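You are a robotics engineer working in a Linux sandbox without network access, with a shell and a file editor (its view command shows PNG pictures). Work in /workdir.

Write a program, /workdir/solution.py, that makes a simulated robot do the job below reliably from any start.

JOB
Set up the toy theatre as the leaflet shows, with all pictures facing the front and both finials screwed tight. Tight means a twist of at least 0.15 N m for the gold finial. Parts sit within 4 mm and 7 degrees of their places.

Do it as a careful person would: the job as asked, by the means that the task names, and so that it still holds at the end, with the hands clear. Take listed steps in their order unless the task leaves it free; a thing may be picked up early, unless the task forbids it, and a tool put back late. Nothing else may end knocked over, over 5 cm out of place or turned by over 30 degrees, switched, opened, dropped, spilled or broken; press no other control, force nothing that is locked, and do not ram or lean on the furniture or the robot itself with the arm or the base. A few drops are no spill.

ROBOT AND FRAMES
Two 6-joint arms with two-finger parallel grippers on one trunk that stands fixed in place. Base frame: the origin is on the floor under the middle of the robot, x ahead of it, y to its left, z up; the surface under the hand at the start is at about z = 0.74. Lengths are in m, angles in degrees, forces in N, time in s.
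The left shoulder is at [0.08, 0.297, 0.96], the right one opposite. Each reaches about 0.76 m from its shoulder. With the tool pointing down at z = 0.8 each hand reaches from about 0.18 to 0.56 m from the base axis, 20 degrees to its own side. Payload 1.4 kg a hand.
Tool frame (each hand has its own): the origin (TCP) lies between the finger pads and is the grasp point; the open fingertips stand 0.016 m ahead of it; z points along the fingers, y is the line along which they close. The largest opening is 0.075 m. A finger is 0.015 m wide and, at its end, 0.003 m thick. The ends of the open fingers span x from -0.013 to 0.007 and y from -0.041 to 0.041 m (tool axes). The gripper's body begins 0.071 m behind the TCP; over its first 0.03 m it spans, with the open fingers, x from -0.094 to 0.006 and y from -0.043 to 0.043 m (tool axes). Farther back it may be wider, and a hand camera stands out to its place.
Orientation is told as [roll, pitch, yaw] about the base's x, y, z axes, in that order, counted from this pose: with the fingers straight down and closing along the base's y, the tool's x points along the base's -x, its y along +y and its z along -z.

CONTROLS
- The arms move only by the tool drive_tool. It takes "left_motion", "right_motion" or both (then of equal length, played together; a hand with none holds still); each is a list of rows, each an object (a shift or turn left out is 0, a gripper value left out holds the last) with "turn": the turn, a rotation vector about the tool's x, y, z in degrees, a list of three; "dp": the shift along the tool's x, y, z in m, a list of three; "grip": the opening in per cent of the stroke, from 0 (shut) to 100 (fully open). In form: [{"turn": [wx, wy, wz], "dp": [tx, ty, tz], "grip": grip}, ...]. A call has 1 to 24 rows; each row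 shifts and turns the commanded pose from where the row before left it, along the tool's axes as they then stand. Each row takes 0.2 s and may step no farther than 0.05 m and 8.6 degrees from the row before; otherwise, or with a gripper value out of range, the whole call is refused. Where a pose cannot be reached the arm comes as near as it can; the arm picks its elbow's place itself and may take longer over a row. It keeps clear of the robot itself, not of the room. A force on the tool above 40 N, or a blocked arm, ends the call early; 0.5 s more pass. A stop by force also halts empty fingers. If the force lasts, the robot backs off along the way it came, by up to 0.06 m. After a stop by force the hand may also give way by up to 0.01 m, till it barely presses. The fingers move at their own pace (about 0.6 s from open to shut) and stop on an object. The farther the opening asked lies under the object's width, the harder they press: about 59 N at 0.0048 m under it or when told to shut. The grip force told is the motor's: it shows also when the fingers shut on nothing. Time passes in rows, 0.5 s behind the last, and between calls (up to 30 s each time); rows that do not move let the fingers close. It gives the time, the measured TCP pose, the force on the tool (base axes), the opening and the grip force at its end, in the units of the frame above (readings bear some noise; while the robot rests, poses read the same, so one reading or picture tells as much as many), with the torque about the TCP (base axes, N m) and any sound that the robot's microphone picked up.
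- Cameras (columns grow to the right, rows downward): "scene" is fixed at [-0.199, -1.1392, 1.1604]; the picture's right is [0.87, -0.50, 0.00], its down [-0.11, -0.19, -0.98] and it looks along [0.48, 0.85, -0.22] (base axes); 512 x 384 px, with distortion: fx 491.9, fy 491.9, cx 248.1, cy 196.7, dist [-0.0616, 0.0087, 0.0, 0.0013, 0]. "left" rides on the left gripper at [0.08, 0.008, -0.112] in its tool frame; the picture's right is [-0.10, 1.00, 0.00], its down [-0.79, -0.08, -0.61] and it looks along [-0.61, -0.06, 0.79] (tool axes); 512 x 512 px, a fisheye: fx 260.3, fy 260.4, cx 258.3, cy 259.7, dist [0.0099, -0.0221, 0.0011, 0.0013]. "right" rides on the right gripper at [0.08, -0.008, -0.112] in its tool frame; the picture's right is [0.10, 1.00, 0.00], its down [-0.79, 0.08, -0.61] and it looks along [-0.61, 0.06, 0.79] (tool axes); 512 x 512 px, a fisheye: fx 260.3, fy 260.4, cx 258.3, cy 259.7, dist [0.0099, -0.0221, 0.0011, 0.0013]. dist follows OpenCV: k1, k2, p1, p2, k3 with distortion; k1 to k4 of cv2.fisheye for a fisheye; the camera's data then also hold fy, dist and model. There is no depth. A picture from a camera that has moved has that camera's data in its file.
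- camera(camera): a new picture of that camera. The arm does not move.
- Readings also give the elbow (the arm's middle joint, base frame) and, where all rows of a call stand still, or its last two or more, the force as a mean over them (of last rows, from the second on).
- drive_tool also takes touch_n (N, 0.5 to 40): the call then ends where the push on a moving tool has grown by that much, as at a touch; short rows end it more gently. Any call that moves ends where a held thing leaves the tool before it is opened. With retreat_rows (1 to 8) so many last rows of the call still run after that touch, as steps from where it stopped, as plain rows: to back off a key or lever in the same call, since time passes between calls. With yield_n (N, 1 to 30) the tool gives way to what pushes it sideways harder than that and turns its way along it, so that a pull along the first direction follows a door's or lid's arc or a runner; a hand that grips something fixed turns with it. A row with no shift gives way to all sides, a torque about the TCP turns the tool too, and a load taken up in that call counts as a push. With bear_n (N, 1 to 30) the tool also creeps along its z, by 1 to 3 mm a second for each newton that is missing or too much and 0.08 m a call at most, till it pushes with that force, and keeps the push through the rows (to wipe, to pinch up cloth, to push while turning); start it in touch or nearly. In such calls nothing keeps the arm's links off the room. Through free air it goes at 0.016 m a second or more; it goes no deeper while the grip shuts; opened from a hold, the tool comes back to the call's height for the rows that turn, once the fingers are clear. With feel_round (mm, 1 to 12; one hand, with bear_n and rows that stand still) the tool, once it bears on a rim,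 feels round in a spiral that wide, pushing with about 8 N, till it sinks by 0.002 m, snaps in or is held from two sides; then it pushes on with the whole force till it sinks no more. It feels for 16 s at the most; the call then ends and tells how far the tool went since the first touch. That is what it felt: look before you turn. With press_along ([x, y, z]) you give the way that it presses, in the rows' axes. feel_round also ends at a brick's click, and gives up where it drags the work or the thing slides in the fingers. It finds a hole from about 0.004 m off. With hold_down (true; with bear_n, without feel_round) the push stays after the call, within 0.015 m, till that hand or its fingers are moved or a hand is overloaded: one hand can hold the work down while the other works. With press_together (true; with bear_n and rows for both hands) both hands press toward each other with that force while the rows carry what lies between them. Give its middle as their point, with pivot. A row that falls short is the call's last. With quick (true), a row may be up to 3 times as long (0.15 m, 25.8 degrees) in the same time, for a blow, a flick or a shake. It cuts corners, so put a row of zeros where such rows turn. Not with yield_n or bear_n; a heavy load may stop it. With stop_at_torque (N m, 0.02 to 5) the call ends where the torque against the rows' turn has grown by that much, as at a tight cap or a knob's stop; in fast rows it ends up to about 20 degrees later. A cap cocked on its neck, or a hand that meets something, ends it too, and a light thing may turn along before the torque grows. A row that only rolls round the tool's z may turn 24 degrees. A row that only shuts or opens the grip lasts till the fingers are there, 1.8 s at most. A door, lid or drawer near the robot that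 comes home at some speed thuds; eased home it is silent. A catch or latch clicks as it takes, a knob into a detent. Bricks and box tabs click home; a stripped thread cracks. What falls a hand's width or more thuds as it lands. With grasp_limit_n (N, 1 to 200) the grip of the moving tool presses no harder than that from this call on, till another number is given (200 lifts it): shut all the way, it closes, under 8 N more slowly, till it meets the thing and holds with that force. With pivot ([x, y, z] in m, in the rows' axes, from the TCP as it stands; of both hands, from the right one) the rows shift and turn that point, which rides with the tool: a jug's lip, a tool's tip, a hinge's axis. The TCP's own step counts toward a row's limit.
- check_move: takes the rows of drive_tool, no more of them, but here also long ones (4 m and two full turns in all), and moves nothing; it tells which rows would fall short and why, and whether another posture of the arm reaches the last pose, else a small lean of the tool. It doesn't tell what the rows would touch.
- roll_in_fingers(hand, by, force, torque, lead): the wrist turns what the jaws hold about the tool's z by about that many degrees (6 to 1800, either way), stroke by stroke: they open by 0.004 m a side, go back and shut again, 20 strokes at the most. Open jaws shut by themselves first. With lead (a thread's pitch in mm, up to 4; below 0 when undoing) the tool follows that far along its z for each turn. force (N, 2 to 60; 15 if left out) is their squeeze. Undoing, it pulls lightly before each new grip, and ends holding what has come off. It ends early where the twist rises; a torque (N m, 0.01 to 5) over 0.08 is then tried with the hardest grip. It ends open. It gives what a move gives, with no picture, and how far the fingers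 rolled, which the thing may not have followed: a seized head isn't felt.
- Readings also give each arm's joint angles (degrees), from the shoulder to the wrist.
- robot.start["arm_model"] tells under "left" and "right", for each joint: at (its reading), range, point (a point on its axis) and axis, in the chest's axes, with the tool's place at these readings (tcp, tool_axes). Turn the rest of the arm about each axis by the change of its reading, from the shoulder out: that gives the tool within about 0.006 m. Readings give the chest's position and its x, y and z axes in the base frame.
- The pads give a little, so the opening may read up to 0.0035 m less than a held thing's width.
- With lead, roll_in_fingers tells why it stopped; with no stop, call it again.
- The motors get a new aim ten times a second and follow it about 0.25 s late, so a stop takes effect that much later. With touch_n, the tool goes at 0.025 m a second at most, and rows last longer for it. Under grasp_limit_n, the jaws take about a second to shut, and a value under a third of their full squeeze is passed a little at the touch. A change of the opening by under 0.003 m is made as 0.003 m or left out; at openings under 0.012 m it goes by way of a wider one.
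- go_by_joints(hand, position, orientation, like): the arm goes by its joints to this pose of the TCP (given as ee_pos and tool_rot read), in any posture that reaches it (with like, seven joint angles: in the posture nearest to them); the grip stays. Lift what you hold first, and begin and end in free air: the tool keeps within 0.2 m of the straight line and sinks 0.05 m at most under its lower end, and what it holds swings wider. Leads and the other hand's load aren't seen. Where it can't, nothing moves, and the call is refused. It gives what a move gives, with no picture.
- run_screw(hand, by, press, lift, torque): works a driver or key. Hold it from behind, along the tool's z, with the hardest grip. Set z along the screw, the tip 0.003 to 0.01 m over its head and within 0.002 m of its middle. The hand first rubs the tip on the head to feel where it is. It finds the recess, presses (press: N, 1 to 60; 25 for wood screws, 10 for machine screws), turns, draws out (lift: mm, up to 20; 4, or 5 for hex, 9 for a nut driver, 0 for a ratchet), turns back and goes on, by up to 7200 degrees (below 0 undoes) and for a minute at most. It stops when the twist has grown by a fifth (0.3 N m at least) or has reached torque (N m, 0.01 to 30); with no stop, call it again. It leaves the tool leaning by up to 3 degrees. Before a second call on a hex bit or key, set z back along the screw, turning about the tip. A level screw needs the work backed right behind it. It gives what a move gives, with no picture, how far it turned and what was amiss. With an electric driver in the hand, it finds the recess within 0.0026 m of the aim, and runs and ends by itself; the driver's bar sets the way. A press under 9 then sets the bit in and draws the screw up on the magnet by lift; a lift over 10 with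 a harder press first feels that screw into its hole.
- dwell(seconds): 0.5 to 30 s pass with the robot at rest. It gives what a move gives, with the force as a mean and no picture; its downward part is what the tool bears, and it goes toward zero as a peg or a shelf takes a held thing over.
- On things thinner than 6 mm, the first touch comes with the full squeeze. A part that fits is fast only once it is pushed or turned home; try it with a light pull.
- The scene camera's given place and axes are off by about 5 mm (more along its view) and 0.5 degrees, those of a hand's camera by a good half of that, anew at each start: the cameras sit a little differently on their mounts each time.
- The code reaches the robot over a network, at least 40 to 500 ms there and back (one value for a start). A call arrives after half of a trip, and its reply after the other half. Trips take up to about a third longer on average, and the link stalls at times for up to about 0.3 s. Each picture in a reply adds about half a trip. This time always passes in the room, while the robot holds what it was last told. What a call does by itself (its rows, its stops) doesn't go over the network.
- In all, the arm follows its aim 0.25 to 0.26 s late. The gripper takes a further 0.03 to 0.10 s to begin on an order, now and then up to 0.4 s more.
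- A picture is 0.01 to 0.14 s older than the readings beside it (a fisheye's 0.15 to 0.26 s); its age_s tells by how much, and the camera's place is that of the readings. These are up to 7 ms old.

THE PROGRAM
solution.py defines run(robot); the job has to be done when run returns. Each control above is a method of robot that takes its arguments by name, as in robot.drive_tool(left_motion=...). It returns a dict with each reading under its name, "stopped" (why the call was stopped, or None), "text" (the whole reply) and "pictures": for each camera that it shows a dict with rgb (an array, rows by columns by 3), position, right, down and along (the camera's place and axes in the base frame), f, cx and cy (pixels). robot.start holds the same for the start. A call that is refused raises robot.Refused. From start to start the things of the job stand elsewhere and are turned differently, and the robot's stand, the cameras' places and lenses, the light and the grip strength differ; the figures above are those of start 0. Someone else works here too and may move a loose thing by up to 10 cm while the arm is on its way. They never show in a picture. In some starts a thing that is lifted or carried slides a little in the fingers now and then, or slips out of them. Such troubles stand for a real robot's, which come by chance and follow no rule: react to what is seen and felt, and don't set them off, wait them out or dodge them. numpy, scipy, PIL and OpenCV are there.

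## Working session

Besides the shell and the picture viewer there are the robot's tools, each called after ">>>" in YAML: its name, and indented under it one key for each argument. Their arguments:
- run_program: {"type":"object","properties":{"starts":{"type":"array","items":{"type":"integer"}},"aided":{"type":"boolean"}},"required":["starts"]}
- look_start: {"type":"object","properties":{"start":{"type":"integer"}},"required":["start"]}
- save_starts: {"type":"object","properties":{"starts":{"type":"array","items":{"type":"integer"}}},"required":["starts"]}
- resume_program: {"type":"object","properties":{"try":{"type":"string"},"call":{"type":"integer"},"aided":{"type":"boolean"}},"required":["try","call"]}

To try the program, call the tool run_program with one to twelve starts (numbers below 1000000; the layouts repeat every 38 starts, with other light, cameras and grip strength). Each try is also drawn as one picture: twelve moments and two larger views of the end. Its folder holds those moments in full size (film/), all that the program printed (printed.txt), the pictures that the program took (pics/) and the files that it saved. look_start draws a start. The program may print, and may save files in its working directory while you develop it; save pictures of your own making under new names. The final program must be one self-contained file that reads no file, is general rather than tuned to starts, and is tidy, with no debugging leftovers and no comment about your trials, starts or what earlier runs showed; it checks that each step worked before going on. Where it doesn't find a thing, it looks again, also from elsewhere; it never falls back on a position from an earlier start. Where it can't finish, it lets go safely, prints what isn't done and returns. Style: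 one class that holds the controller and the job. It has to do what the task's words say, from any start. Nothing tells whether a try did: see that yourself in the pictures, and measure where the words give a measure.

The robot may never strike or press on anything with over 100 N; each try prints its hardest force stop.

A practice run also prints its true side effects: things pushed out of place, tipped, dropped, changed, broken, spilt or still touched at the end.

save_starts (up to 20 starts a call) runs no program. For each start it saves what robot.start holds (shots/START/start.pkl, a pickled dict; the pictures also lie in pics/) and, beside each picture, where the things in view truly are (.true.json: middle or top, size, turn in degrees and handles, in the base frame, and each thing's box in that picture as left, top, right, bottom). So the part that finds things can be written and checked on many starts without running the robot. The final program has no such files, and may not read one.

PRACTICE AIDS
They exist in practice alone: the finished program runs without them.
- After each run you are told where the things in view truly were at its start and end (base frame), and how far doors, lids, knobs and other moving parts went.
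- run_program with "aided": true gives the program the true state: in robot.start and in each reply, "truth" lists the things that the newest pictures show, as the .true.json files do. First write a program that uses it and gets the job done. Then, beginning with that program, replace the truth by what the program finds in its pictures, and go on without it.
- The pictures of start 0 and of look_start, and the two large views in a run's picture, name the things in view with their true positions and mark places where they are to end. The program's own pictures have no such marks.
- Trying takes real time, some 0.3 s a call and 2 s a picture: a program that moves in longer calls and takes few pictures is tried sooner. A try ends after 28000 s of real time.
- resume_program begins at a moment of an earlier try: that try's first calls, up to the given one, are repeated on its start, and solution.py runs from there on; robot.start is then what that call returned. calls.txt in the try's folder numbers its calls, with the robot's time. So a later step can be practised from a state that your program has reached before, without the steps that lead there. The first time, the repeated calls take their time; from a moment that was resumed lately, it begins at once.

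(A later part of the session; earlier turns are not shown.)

View /workdir/runs/047_start1061/film.png

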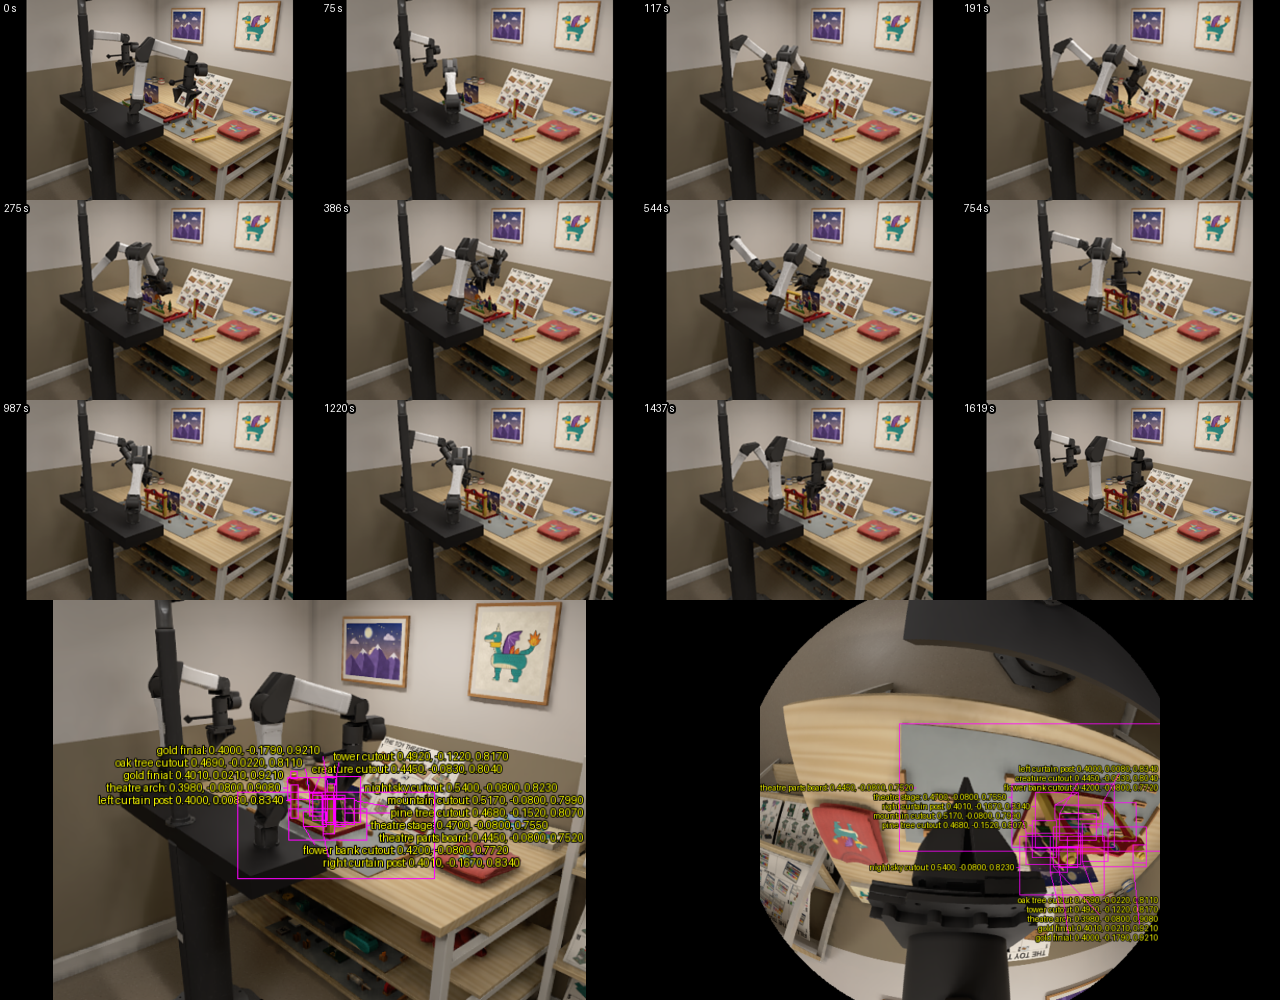

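```bash
cd /workdir; grep -n '!!\|== checkpoint' runs/047_start1061/log.txt; wc -l runs/047_start1061/log.txt; cut -c1-200 runs/047_start1061/log.txt | grep -v 'drive\|snap' | head -90
```

```text
83:== checkpoint 711 tower t=1377.2
149:#754 !! insert: the right hand finds no free way
150:== checkpoint 754 RECOVER t=1476.8
224:== checkpoint 802 step t=1573.6
227:== checkpoint 802 step t=1573.6
271:== checkpoint 813 end t=1618.6
271 runs/047_start1061/log.txt
#689 > inspect
  #689 > face_stage 0.5236 [[ 0.5 -0.4  0.9],[ 0.5 -0.4  1.1],[0.5 0.2 0.9],[0.5 0.2 1.1]]
    #689 > aim left array 0.32 0.5236 [[ 0.5 -0.4  0.9],[ 0.5 -0.4  1.1],[0.5 0.2 0.9],[0.5 0.2 1.1]]
      #690 < travel left [334.2  63.5 869.7] -> True 4.4s F[1.3 0.  1.7] w0.0 err[ 2.3  2.   1.3  0.3 -0.2  0.5]
    #690 < aim -> True 5.4s 
    #691 < set_opening right 0 -> None 0.8s F[1.2 1.5 0.2] w0.0
    #691 > aim right array 0.32 0.5236 [[ 0.5 -0.4  0.9],[ 0.5 -0.4  1.1],[0.5 0.2 0.9],[0.5 0.2 1.1]]
      #692 < travel right [361.9 -61.8 974. ] -> True 5.3s F[1.7 2.  0.5] w0.0 err[ 1.8 -1.6 -1.1 -0.1  0.1  0.5]
    #692 < aim -> True 9.3s 
  #692 < face_stage -> [left,right] 15.5s 
  #694 align ok 1.7s [(2526, 0.75), (2477, 0.76)] {'stage': (577, 0.77), 'flower bank': (352, 0.78), 'creature': (549, 0.74), 'pine tree': (194, 0.79), 'oak tree': (125, 0.81), 'tower': (92, 0.14), 'm
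  #694 > face_stage 0.7854 [[ 0.5 -0.4  0.9],[ 0.5 -0.4  1.1],[0.5 0.2 0.9],[0.5 0.2 1.1]]
    #694 > aim left array 0.32 0.7854 [[ 0.5 -0.4  0.9],[ 0.5 -0.4  1.1],[0.5 0.2 0.9],[0.5 0.2 1.1]]
      #696 < travel left [552.5  16.9 965.1] -> True 8.3s F[3.4 0.  0.5] w0.0 err[-3.4 -0.3 -2.4  0.3  0.7  0.3]
    #696 < aim -> True 10.2s 
    #696 > aim right array 0.32 0.7854 [[ 0.5 -0.4  0.9],[ 0.5 -0.4  1.1],[0.5 0.2 0.9],[0.5 0.2 1.1]]
      #697 < travel right [ 514.8 -121.9  990.8] -> True 5.6s F[-2.5 -0.2 -1.7] w0.0 err[ 0.8  1.1  2.2  0.1 -0.5  0.1]
    #697 < aim -> True 9.1s 
  #697 < face_stage -> [left,right] 19.3s 
  #699 align ok 1.3s [(1479, 0.86), (2033, 0.8)] {'stage': (650, 0.8), 'flower bank': (67, 0.79), 'creature': (169, 0.88), 'pine tree': (88, 0.84), 'oak tree': (153, 0.84), 'tower': (94, 0.14), 'mount
        flo seen 0.72 col 0.35 sh 0.76 miss [-0.8 -0.1 -0.1 -0.7 -0.1 -0.2] tilt [0.1 1.8 0.1]
        cre seen 0.88 col 0.32 sh 0.78 miss [ 0.2 -0.3  0.2  0.2 -0.3  0.4] tilt [-0.1  0.1  0.1]
        pin seen 0.83 col 0.31 sh 0.84 miss [ 0.2 -0.1 -0.1  0.1 -0.1 -0.1] tilt [ 0.2 -0.2 -0.3]
        oak seen 0.88 col 0.41 sh 0.86 miss [ 0.2 -0.1  0.3 -0.1 -0.1  0.3] tilt [ 0.  -0.  -0.5]
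        tow NOT seen 0.92 col 0.19 sh 0.32 miss [-0.9  0.3  4.1 -1.6  0.5  0.4] tilt [ 5.8 11.2 -0.5]
        mou seen 0.75 col 0.29 sh 0.86 miss [ 0.1  0.1 -0.  -0.1  0.1 -0.2] tilt [ 0.1  0.2 -0.1]
        nig seen 0.95 col 0.54 sh 0.82 miss [ 0.2 -0.  -0.3  0.4 -0.  -0.2] tilt [-0.  -0.2  0.1]
        lef seen 0.83 col 0.40 sh 0.87 miss [ 0.3 -0.2 -0.3  0.1 -0.2 -0.3] tilt [-0.1 -0.1 -0.8]
        rig seen 0.71 col 0.35 sh 0.88 miss [ 0.5  0.2 -0.4  0.1  0.3 -0.4] tilt [ 0.   0.2 -2.5]
        arc seen 0.86 col 0.37 sh 0.75 miss [-0.3 -0.6 -0.  -0.6 -0.6  0. ] tilt [-0.   1.2 -0.1]
        rig seen 0.97 col 0.50 sh 0.80 miss [-0.1  0.2  1.1 -0.1  0.2  1.1] tilt [-0.   0.   0.1]
        lef seen 0.95 col 0.43 sh 0.72 miss [0.1 0.7 0.5 0.1 0.7 0.5] tilt [ 0. -0.  0.]
  #699 > face_stage 0.3491 [[ 0.5 -0.4  0.9],[ 0.5 -0.4  1.1],[0.5 0.2 0.9],[0.5 0.2 1.1]]
    #699 > aim left array 0.32 0.3491 [[ 0.5 -0.4  0.9],[ 0.5 -0.4  1.1],[0.5 0.2 0.9],[0.5 0.2 1.1]]
      #700 < travel left [507.4  92.9 904.9] -> True 7.8s F[-1.3  0.   0.7] w0.0 err[ 0.1  0.1  1.2 -0.2 -0.6  0.2]
    #700 < aim -> True 9.8s 
    #700 > aim right array 0.32 0.3491 [[ 0.5 -0.4  0.9],[ 0.5 -0.4  1.1],[0.5 0.2 0.9],[0.5 0.2 1.1]]
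      #701 < travel right [ 358.3 -221.9  871. ] -> True 5.4s F[-0.8  1.4  0.2] w0.0 err[ 2.1 -1.5 -0.1 -0.5 -0.3  0.7]
    #701 < aim -> True 7.3s 
  #701 < face_stage -> [left,right] 17.2s 
  #703 align ok 1.6s [(1720, 0.78), (2451, 0.78)] {'stage': (557, 0.88), 'flower bank': (186, 0.86), 'creature': (347, 0.77), 'pine tree': (126, 0.82), 'oak tree': (161, 0.86), 'tower': (173, 0.13), '
        flo seen 0.77 col 0.33 sh 0.83 miss [-0.9 -0.2  0.2 -0.3 -0.2 -0.1] tilt [0.2 1.8 0.4]
        cre seen 0.88 col 0.34 sh 0.76 miss [ 0.3 -0.5  0.3  0.4 -0.5  0.5] tilt [-0.3  0.   0.2]
        pin seen 0.85 col 0.31 sh 0.83 miss [ 0.7 -0.4 -0.1  0.6 -0.4 -0.2] tilt [ 0.3 -0.3 -0.4]
        oak seen 0.88 col 0.45 sh 0.86 miss [ 0.2 -0.3  0.3  0.1 -0.3  0.3] tilt [-0.   0.1 -0.2]
        tow NOT seen 0.82 col 0.29 sh 0.29 miss [ 1.   4.3 -0.3  1.7  4.3 -0.3] tilt [ 0.  -5.6  1.1]
        mou seen 0.81 col 0.24 sh 0.81 miss [ 0.4  0.  -0.1  0.5  0.  -0.2] tilt [0.  0.1 0. ]
        nig seen 0.94 col 0.46 sh 0.80 miss [ 0.6 -0.1 -0.   0.8 -0.1 -0.1] tilt [ 0.1 -0.1  0.1]
        lef seen 0.85 col 0.43 sh 0.89 miss [ 0.2 -0.6  0.1 -0.  -0.6  0.1] tilt [ 0.  -0.2 -1.4]
        rig seen 0.86 col 0.36 sh 0.84 miss [ 0.8  0.2 -0.1  0.3  0.2 -0.1] tilt [-0.  -0.  -2.9]
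        arc seen 0.88 col 0.34 sh 0.72 miss [-0.4 -0.7  0.3  0.5 -0.7  0. ] tilt [0.1 0.5 0.3]
        rig seen 0.98 col 0.47 sh 0.68 miss [-0.3  0.2  0.9 -0.3  0.2  0.9] tilt [-0.   0.  -0.2]
        lef seen 0.98 col 0.45 sh 0.77 miss [0.3 0.5 0.7 0.3 0.5 0.7] tilt [ 0.1 -0.   0.1]
  #703 > search [tower]
    #703 > scan [-190,60] [-420,-160] []
      #703 > aim right array 0.3 1.134 []
        #704 < travel right [ 398.1 -374.7  939.5] -> True 8.2s F[-2.3  0.6 -1.3] w0.0 err[ 3.9 -0.6  1.2 -0.1  0.   0.5]
      #704 < aim -> True 8.4s 
      #705 align ok 0.4s [(808, 0.87)] {'stage': (236, 0.81)} r[-0.5  0.5  0.1 -0.5 -0.1  0.2]
    #705 < scan -> [thing] 9.8s 
    #705 > scan [-20,190] [-420,-160] [thing]
      #705 > aim right array 0.3 1.134 [[ 0.3 -0.4  1. ]]
        #706 < travel right [ 544.9 -375.9  924.1] -> True 3.0s F[-8.4  1.  -2. ] w0.0 err[ 3.1 -0.7  3.7 -0.3 -0.6 -0. ]
      #706 < aim -> True 3.2s 
      #707 align ok 0.3s [(608, 0.86)] {'stage': (64, 0.94)} r[-0.7  0.7 -1.1 -0.  -0.   0.1]
    #707 < scan -> [thing] 4.4s 
    #707 > scan [-200,60] [-200,100] [thing,thing]
      #707 > aim left array 0.3 1.134 [[ 0.3 -0.4  1. ],[ 0.6 -0.5  1. ]]
        #708 < travel left [454.5 -69.7 908.7] -> True 3.1s F[-6.1  4.5 -0.8] w0.0 err[ 1.   1.7 -0.5 -0.1  0.3  0.9]
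      #708 < aim -> True 4.6s 
      #709 align ok 0.2s [(592, 0.65)] {'stage': (268, 0.49)} l[ 1.3  0.5 -0.8 -0.1  0.1 -0.4]
    #709 < scan -> [thing] 5.8s 
    #709 > scan [-20,170] [-200,100] [thing,thing,thing]
      #709 > aim left array 0.3 1.134 [[ 0.3 -0.4  1. ],[ 0.6 -0.5  1. ],[0.5 0.1 1. ]]
        #710 < travel left [ 511.9 -109.2  970.8] -> True 1.9s F[-1.3  0.9 -0.3] w0.0 err[-0.3  0.9 -4.3  0.2  0.9  0.5]
      #710 < aim -> True 2.3s 
      #711 align ok 0.2s [(660, 0.9)] {'stage': (255, 0.99)} l[-0.1  0.1 -0.2  0.1 -0.   0.2]
    #711 < scan -> [thing] 3.4s 
    leaflet [ 188.1 -116.7] [-8.] 216
    #711 locate 4 views 5s tower [  21.5 -169.4    9.9]
  #711 < search -> None 29.8s 
#711 < inspect -> None 107.7s 
== checkpoint 711 tower t=1377.2
#711 > install tower
  #711 plan tower 4.5 r4 l4 r4 8s
  #711 > take tower thing
    #712 < set_opening right 0.018 -> None 9.6s F[-2.6  0.4 -1.2] w18.0
    #713 < travel right [ 490.9 -251.3  831.9] -> True 1.7s F[ 4.2 -1.7 -0.2] w18.0 err[ 3.9 -2.9  0.2 -0.5  0.2  0.5]
    #714 align ok 0.2s [(772, 0.87)] {'stage': (252, 0.89), 'tower': (133, 0.94)} r[ 0.1 -1.8 -0.7  0.  -0.1  0. ] st[0.1 0.3 0.  0.  0.  0.1] pt[ 0.4 -0.3 -0.1 -0.  -0.2  0.5]
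          tow seen 0.90 col 0.76 sh 0.94
```

```bash
cd /workdir && sed -n 88,230p runs/047_start1061/log.txt | cut -c1-210
```

```text
    #713 < travel right [ 490.9 -251.3  831.9] -> True 1.7s F[ 4.2 -1.7 -0.2] w18.0 err[ 3.9 -2.9  0.2 -0.5  0.2  0.5]
    #714 align ok 0.2s [(772, 0.87)] {'stage': (252, 0.89), 'tower': (133, 0.94)} r[ 0.1 -1.8 -0.7  0.  -0.1  0. ] st[0.1 0.3 0.  0.  0.  0.1] pt[ 0.4 -0.3 -0.1 -0.  -0.2  0.5]
          tow seen 0.90 col 0.76 sh 0.94
    #715 < move right [ 490.8 -244.5  812.8] -> None 1.5s F[ 1.  -0.4 -0.4] w18.0 err[ 4.  -0.2  3.2 -0.2 -0.3  0.3]
    #716 align ok 0.3s [(735, 0.88)] {'stage': (239, 0.92), 'tower': (133, 0.96)} r[ 0.   0.   0.1  0.  -0.  -0. ] pt[ 0.1 -0.6  0.1 -0.3 -0.  -0.1]
          tow seen 0.92 col 0.78 sh 0.96
    #717 < move right [ 491.1 -237.7  793.6] -> None 1.5s F[-0.1  0.2 -0.5] w18.0 err[ 3.2 -0.5  0.6 -0.1 -0.3  0.5]
    #718 align ok 0.4s [(686, 0.88)] {'stage': (214, 0.93), 'tower': (129, 0.96)} r[-0.4 -0.3 -0.5  0.1 -0.1  0. ] pt[-0.1 -0.5  0.1 -0.3  0.1  0.1]
          tow seen 0.92 col 0.69 sh 0.96
    #719 < move right [ 491.  -237.7  793.4] -> None 1.2s F[1.2 0.3 0.4] w18.0 err[ 3.4 -0.4  1.1 -0.1 -0.2  0.4]
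    #720 < set_opening right 0 -> None 1.7s F[ 0.   0.1 -0.1] w3.1
  #720 < take -> None 20.8s 
  #720 > lift tower right
    #721 < move right [ 494.4 -238.1  824.3] -> None 3.6s F[-0.4 -1.  -0.5] w3.1 err[ 1.1  0.3  1.1 -0.1  0.3  0.2]
  #721 < lift -> None 3.6s 
  #721 > hand_over tower right thing
    #721 > park left
      #722 < travel left [270. 360. 970.] -> True 7.6s F[ 1.9 -0.5  1. ] w0.0 err[-0.7 -1.5  1.2  0.1 -0.2 -0.2]
    #722 < park -> True 7.6s 
    #723 < travel right [341.3  13.5 977.1] -> True 15.8s F[2.  0.8 0.5] w3.1 err[ 0.   0.3 -2.1 -0.7  0.1  0.4]
    #724 < set_opening left 0.024 -> None 1.7s F[-0.1 -0.1  0. ] w24.1
    #725 < travel left [350.7  57.5 952.4] -> True 6.7s F[ 1.6  0.6 -0.5] w24.1 err[-0.8  1.2 -0.8  0.3 -0.4 -0. ]
    #727 align ok 0.4s [(987, 0.86), (634, 0.86)] {'stage': (160, 0.81), 'tower': (217, 0.81)} l[-0.2 -0.3 -1.2  0.2  0.1  0.1] r[ 1.1  0.5 -0.5 -0.1  0.2 -0. ] st[ 0.  -0.3  0.   0.   0.  -0.1] pt[-0.1  0.2  0
          tow seen 0.86 col 0.61 sh 0.81
    #728 < move left [341.5  38.1 945.9] -> None 3.5s F[ 1.3  0.3 -0.6] w24.1 err[-0.4 -0.5 -0.4  0.1  0.4  0.1]
    #730 align ok 0.7s [(883, 0.84), (638, 0.84)] {'stage': (144, 0.84), 'tower': (211, 0.79)} l[-0.6 -0.4 -0.2  0.1  0.  -0. ] r[ 0.1 -0.  -0.  -0.  -0.  -0. ] pt[-0.   0.5  0.3 -0.2  0.1 -0. ]
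          tow seen 0.89 col 0.62 sh 0.79
    #731 < move left [330.2  10.4 938.3] -> None 4.2s F[ 3.3  0.1 -1.3] w24.1 err[-0.4 -0.1 -0.   0.2  0.3  0.3]
    #733 align ok 0.5s [(731, 0.86), (639, 0.84)] {'stage': (165, 0.93), 'tower': (201, 0.81)} l[-0.9 -0.1  0.6 -0.  -0.2 -0.2] r[ 0.  0. -0. -0. -0.  0.] pt[ 0.  -0.2  0.6 -0.5 -0.   0. ]
          tow seen 0.85 col 0.61 sh 0.81
    #734 < set_opening left 0 -> None 2.8s F[1.5 0.9 1. ] w3.1
    #735 < set_opening right 0.024 -> None 2.4s F[ 1.1  0.5 -0.9] w24.1
    #736 < move right [327.2 -33.7 986.2] -> None 4.5s F[ 0.5  0.  -0.5] w24.1 err[ 0.7 -1.8 -1.9 -0.3  0.   0.5]
  #736 < hand_over -> None 56.8s 
  #736 > hand_over tower left thing
    #736 > park right
      #737 < travel right [ 270. -360.  970.] -> True 7.0s F[1.8 0.9 0. ] w24.1 err[ 4.4 -1.1 -1.   0.2 -0.6  0.7]
    #737 < park -> True 7.0s 
    #739 < travel left [275.1 -61.1 907.1] -> True 12.6s F[0.2 0.4 0.1] w3.1 err[ 0.5  0.2 -2.2  0.4  0.9  0.5]
    #740 < set_opening right 0.024 -> None 1.3s F[-0.2  0.6  0.3] w24.1
    #741 < travel right [ 297.5 -129.2  955.1] -> True 5.8s F[-0.1 -0.5 -0.2] w24.1 err[ 3.  -3.   0.9 -0.5 -0.8  0.6]
    #743 align ok 0.3s [(584, 0.8), (987, 0.85)] {'stage': (294, 0.92), 'tower': (189, 0.77)} l[-0.6  1.8 -0.5  0.  -0.1  0.3] r[-1.3 -0.2 -0.4  0.   0.2  0.1] pt[-0.3  0.1  0.4  0.1  0.2  0.2]
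          tow seen 0.86 col 0.41 sh 0.77
    #744 < move right [ 293.9 -113.6  943.9] -> None 3.5s F[ 1.2 -0.2  0.2] w24.1 err[ 2.  -1.8 -0.  -0.1 -0.1  0.4]
    #746 align ok 0.4s [(588, 0.8), (977, 0.87)] {'stage': (287, 0.93), 'tower': (190, 0.83)} l[ 0.1  0.  -0.4 -0.   0.  -0. ] r[-0.3  0.1  0.1  0.1  0.1  0.1] pt[-0.   0.1 -0.2  0.6  0.1 -0. ]
          tow seen 0.88 col 0.43 sh 0.83
    #747 < move right [286.4 -90.  926.3] -> None 4.0s F[ 0.7  0.1 -0.3] w24.1 err[ 1.8 -1.4  2.1 -0.1 -0.2  0.3]
    #749 align ok 0.3s [(598, 0.8), (941, 0.85)] {'stage': (272, 0.92), 'tower': (213, 0.8)} l[ 0.   0.1 -0.1  0.  -0.   0. ] r[-0.7 -0.1 -0.3  0.   0.1  0.1] pt[ 0. -0.  0. -0.  0.  0.]
          tow seen 0.88 col 0.44 sh 0.80
    #750 < move right [286.3 -90.  926.2] -> None 2.5s F[ 0.5 -1.2  0.3] w24.1 err[ 0.6 -1.7  0.5 -0.  -0.3  0.2]
    #751 < set_opening right 0 -> None 2.0s F[-0.1  0.1  0.2] w3.1
    #752 < set_opening left 0.024 -> None 1.8s F[-0.3 -0.8 -0.4] w24.1
    #753 < move left [262.5 -15.2 924. ] -> None 4.1s F[ 2.2 -2.4  0. ] w24.1 err[-1.2 -0.7  0.6  0.2  0.2  0. ]
  #753 < hand_over -> None 52.1s 
  #753 > insert tower right
    #753 < travel right [ 491.3 -131.8  911.5] -> False 11.3s F[ 0.6  0.  -0.4] w3.1 err[-204.1   40.    15.6  -12.5   90.1 -136.6]
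    #753 > park left
      #754 < travel left [270. 360. 970.] -> True 21.0s F[-1.3 -0.4  0.4] w24.1 err[-4.2 -3.2 -1.6  0.1  0.1  0.2]
    #754 < park -> True 21.0s 
    #754 < travel right [ 491.3 -131.8  911.5] -> False 9.7s F[ 1.5 -0.1 -0.4] w3.1 err[-204.1   40.    15.6  -12.5   90.1 -136.6]
    #754 < travel right [ 491.3 -131.8  911.5] -> False 10.7s F[ 1.5 -0.1 -0.4] w3.1 err[-204.1   40.    15.6  -12.5   90.1 -136.6]
#754 !! insert: the right hand finds no free way
== checkpoint 754 RECOVER t=1476.8
#755 < move left [265.8 356.8 998.4] -> None 31.1s F[ 0.2 -0.8 -0.4] w24.1 err[-3.9 -0.8 -1.5 -0.2  0.8  0.2]
#756 < move right [287.  -91.8 957.2] -> None 3.2s F[ 0.7  1.  -0.4] w3.1 err[ 0.3 -0.6  0.7 -0.  -0.2  0.4]
#756 > face_stage 0.8727
  #757 < set_opening left 0 -> None 1.5s F[-0.7 -0.2 -1.5] w0.0
  #757 > aim left array 0.32 0.8727 []
    #758 < travel left [480.9   6.5 984.6] -> True 8.5s F[-5.   3.5 -3.1] w0.0 err[ 0.2  3.6 -1.4  0.3  0.3  1. ]
  #758 < aim -> True 10.5s 
  #758 > aim right array 0.32 0.8727 [[0.5 0.1 1.1]]
    #759 < travel right [ 457.  -148.  1016.8] -> True 12.5s F[-4.8 -0.5 -3.5] w3.1 err[ 1.5  0.7  1.4 -0.4 -0.4  0.4]
  #759 < aim -> True 14.9s 
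#759 < face_stage -> [left,right] 26.9s 
#761 align ok 0.3s [(628, 0.85), (627, 0.8)] {'stage': (478, 0.84)} l[-0.5  0.3 -0.8 -0.1  0.1 -0.1] r[-0.8  0.9  0.1 -0.   0.  -0.1]
#761 > examine tower
  #761 > aim left array 0.22 0.6109 [[ 0.4 -0.3  1.1]]
    #762 < travel left [ 378.4  -93.4 1035.9] -> True 4.7s F[-1.1  2.8 -2.7] w0.0 err[ 1.   0.1 -0.1 -0.1  0.4  0.5]
  #762 < aim -> True 4.8s 
  #764 align ok 0.3s [(736, 0.84), (725, 0.81)] {'stage': (364, 0.85), 'tower': (325, 0.84)} l[-0.3  0.2  0.4  0.  -0.1  0.1] r[-0.1  0.4  0.   0.   0.   0. ] pt[-0.4  2.1  0.5  1.1  0.1 -0.6]
        tow seen 0.90 col 0.50 sh 0.84
#764 < examine -> None 7.2s 
#764 > install tower
  #764 plan tower 0.2 r4 1s
  #764 > insert tower right
    #764 > park left
      #765 < travel left [270. 360. 970.] -> True 8.3s F[ 1.2  1.1 -0.5] w0.0 err[-0.8  0.   0.   0.4  0.2 -0.1]
    #765 < park -> True 8.3s 
    #766 < travel right [ 491.4 -131.6  911.2] -> True 13.1s F[-3.9  0.  -1.3] w3.1 err[ 2.3 -0.4  2.8  0.2 -0.4  0.3]
    #767 align ok 0.2s [(735, 0.87)] {'stage': (337, 0.82), 'tower': (102, 0.95)} r[-1.2  0.1 -0.5  0.1  0.  -0.1] st[-0.2  0.3  0.   0.   0.   0. ] pt[-0.3  0.  -0.   0.   0.1 -0.2]
          tow seen 0.80 col 0.66 sh 0.95 miss [ 3.   0.6 43.6  3.1  0.6 43.5] tilt [ 0.2 -0.3  0.1]
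    #767 > stand_by tower right array
      #767 > aim left array 0.19 0.6109 [[ 0.5 -0.2  1. ]] [[array,array]]
        #768 < travel left [498.   13.8 936.1] -> True 6.9s F[0.  0.7 1.2] w0.0 err[-0.7  2.9  1.1  0.2 -0.2  0.7]
      #768 < aim -> True 7.8s 
    #768 < stand_by -> [right,left] 7.8s 
    #770 align ok 0.3s [(729, 0.86), (709, 0.86)] {'stage': (520, 0.86), 'tower': (268, 0.87)} r[ 0.1  0.1  0.  -0.  -0.   0. ] l[-0.8  0.2 -0.3 -0.1 -0.1 -0.1] pt[-0.1 -0.1  0.6  0.6  0.   0.4]
          tow seen 0.83 col 0.45 sh 0.87 miss [ 2.8  0.5 44.4  3.2  0.5 43.9] tilt [ 0.7 -0.4  0.6]
    #770 > peck tower right [right,left]
      #771 < move right [ 491.3 -130.   887.7] 0.004 -> None 5.2s F[-6.2 -2.5 -1.3] w3.1 err[ 1.6 -1.1 -2.9 -0.4  0.1  0.3]
      #773 align ok 0.4s [(613, 0.87), (698, 0.85)] {'stage': (506, 0.86), 'tower': (264, 0.87)} r[ 0.  -0.4 -0.5  0.2 -0.   0.1] l[-0.1 -0.1  0.  -0.   0.  -0. ] pt[-0.1 -0.6 -0.2 -0.2  0.1  0.1]
            tow seen 0.80 col 0.36 sh 0.87 miss [ 1.8 -2.5 14.2  2.1 -2.5 14.6] tilt [-0.6  0.1  0.4]
      #774 < move right [ 491.3 -129.8  877.4] 0.002 -> None 3.8s F[2.5 1.7 1.9] w3.1 err[ 3.5 -0.1  4.3 -0.1 -0.7  0.3]
      #776 align ok 0.2s [(596, 0.87), (679, 0.86)] {'stage': (525, 0.86), 'tower': (214, 0.85)} r[ 0.3  0.4  0.3 -0.1  0.1 -0. ] l[0. 0. 0. 0. 0. 0.] pt[ 0.3  0.5  0.3  0.2 -0.2  0. ]
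            tow seen 0.81 col 0.34 sh 0.85 miss [ 4.5 -0.2 10.7  4.7 -0.2 10.7] tilt [ 0.  -0.7  0.3]
      #777 < move right [ 489.6 -129.7  887.6] 0.004 -> None 5.5s F[ 4.3  1.2 -0.6] w3.1 err[ 1.1 -0.7  0.6 -0.2 -0.2  0.4]
      #778 < move right [ 489.6 -129.7  877.1] 0.002 -> None 6.3s F[-1.  -0.3  1.4] w3.1 err[ 1.1 -1.1  3.  -0.1 -0.2  0.3]
      #780 align ok 0.8s [(596, 0.85), (702, 0.84)] {'stage': (492, 0.84), 'tower': (256, 0.85)} r[ 0.1 -0.4 -1.   0.1  0.   0.1] l[ 0.1 -0.   0.   0.   0.   0. ] pt[-0.1  0.4  0.   0.   0.1 -0.1]
            tow seen 0.80 col 0.34 sh 0.85 miss [ 0.2 -1.3 10.4  0.3 -1.3 10.5] tilt [-0.1 -0.2  0.2]
      #781 < move right [ 489.5 -129.5  887.5] 0.004 -> None 5.9s F[2.2 0.9 0. ] w3.1 err[ 2.1  0.1  2.4 -0.  -0.2  0.3]
      #782 < move right [ 489.5 -129.5  877. ] 0.002 -> None 4.3s F[1.  0.7 1. ] w3.1 err[ 2.8  0.1  4.6  0.2 -0.5  0.3]
      #784 align ok 0.4s [(593, 0.85), (701, 0.86)] {'stage': (502, 0.86), 'tower': (246, 0.84)} r[-0.2  0.2  0.5 -0.   0.1  0. ] l[-0. -0.  0.  0.  0. -0.] pt[ 0.1 -0.3 -0.  -0.2 -0.  -0. ]
            tow seen 0.78 col 0.34 sh 0.84 miss [ 1.6  1.  10.7  1.7  1.  10.7] tilt [-0.1 -0.5  0.3]
      #785 < move right [ 489.6 -129.4  887.6] 0.004 -> None 5.8s F[-0.5 -1.  -2.4] w3.1 err[ 0.6 -0.5  0.2 -0.3 -0.1  0.3]
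      #786 < move right [ 489.6 -129.4  877.1] 0.002 -> None 5.8s F[1.7 0.6 3. ] w3.1 err[ 2.1  1.   3.4  0.3 -0.5  0.2]
      #788 align ok 0.3s [(605, 0.85), (697, 0.84)] {'stage': (507, 0.86), 'tower': (254, 0.81)} r[-0.7 -0.  -0.3 -0.  -0.  -0.1] l[0. 0. 0. 0. 0. 0.] pt[-0.3  0.   0.2 -0.1  0.2  0.1]
            tow seen 0.80 col 0.36 sh 0.81 miss [ 0.7  3.1 10.7  0.9  3.1 10.5] tilt [ 0.3 -0.3  0.3]
      #789 < move right [ 488.4 -130.7  887.4] 0.004 -> None 6.8s F[ 0.5  0.5 -0.6] w3.1 err[ 0.1 -1.1 -1.9 -0.2  0.2  0.3]
      #791 align ok 0.5s [(621, 0.85), (710, 0.87)] {'stage': (508, 0.86), 'tower': (258, 0.88)} r[-1.2  0.5  1.  -0.1  0.  -0.1] l[-0. -0.  0. -0.  0.  0.] pt[ 0.4 -0.4 -0.2 -0.1 -0.2 -0. ]
            tow seen 0.78 col 0.34 sh 0.88 miss [-3.5 -0.9 14.1 -3.3 -0.9 14.3] tilt [-0.3 -0.   0.3]
      #792 < move right [ 488.4 -130.5  877.1] 0.002 -> None 6.4s F[-0.2  0.4  0.8] w3.1 err[ 2.3  0.6 -0.5 -0.1 -0.2  0.2]
      #794 align ok 0.4s [(619, 0.84), (698, 0.85)] {'stage': (514, 0.84), 'tower': (248, 0.86)} r[ 0.1 -0.1 -0.6  0.  -0.  -0. ] l[-0.  0.  0.  0.  0.  0.] pt[-0.2  0.2  0.1  0.2  0.1  0.1]
            tow seen 0.77 col 0.34 sh 0.86 miss [-0.5  0.2  6.7 -0.3  0.2  6.6] tilt [ 0.1 -0.1  0.4]
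      #794 > press_home tower right [right,left]
        #795 < move right [ 491.4 -130.1  866.5] 0.002 -> None 8.8s F[-3.1 -0.3  1.5] w3.1 err[ 0.3 -0.5  4.1  0.   0.2  0.3]
        #797 align ok 0.3s [(595, 0.84), (681, 0.86)] {'stage': (506, 0.86), 'tower': (230, 0.84)} r[-0.5  0.1 -0.3 -0.  -0.1 -0. ] l[ 0. -0.  0.  0.  0.  0.] pt[-0.   0.1  0.1  0.   0.  -0.1]
              tow seen 0.78 col 0.32 sh 0.84 miss [-0.3  0.2  0.7 -0.2  0.2  0.6] tilt [0.2 0.2 0.2]
      #797 < press_home -> True 11.7s 
    #797 < peck -> None 87.6s 
  #797 < insert -> [right,left] 120.5s 
  #798 < move right [ 491.5 -130.1  870.4] 0.002 -> None 9.2s F[-2.9 -1.9 -0.5] w3.1 err[0.2 0.8 2.5 0.1 0.1 0.1]
  #799 < set_opening right 0.013 -> None 2.9s F[-1.  -0.7 -0.1] w12.9
  #800 < move right [ 493.1 -137.3  922.7] -> None 2.0s F[-0.3 -0.8 -0.6] w12.9 err[ 1.5 -0.1  2.  -0.1 -0.1  0.5]
  #802 align ok 0.4s [(713, 0.87), (703, 0.88)] {'stage': (498, 0.88), 'tower': (258, 0.84)} r[-0.9  0.7  0.4  0.   0.1 -0. ] l[-0. -0.  0. -0.  0. -0.] pt[-0.1 -0.  -0.7 -0.   0.1  0.1]
        tow seen 0.84 col 0.33 sh 0.88 miss [0.2 0.2 0.5 0.  0.2 0.5] tilt [-0.   0.2 -0.3]
#802 < install -> None 137.6s 
== checkpoint 802 step t=1573.6
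#802 > return_board
#802 < return_board -> None 0.0s 
== checkpoint 802 step t=1573.6
#802 > inspect
  #802 > face_stage 0.5236 [[ 0.5 -0.4  0.9],[ 0.5 -0.4  1.1],[0.5 0.2 0.9],[0.5 0.2 1.1]]
    #802 > aim left array 0.32 0.5236 [[ 0.5 -0.4  0.9],[ 0.5 -0.4  1.1],[0.5 0.2 0.9],[0.5 0.2 1.1]]
```

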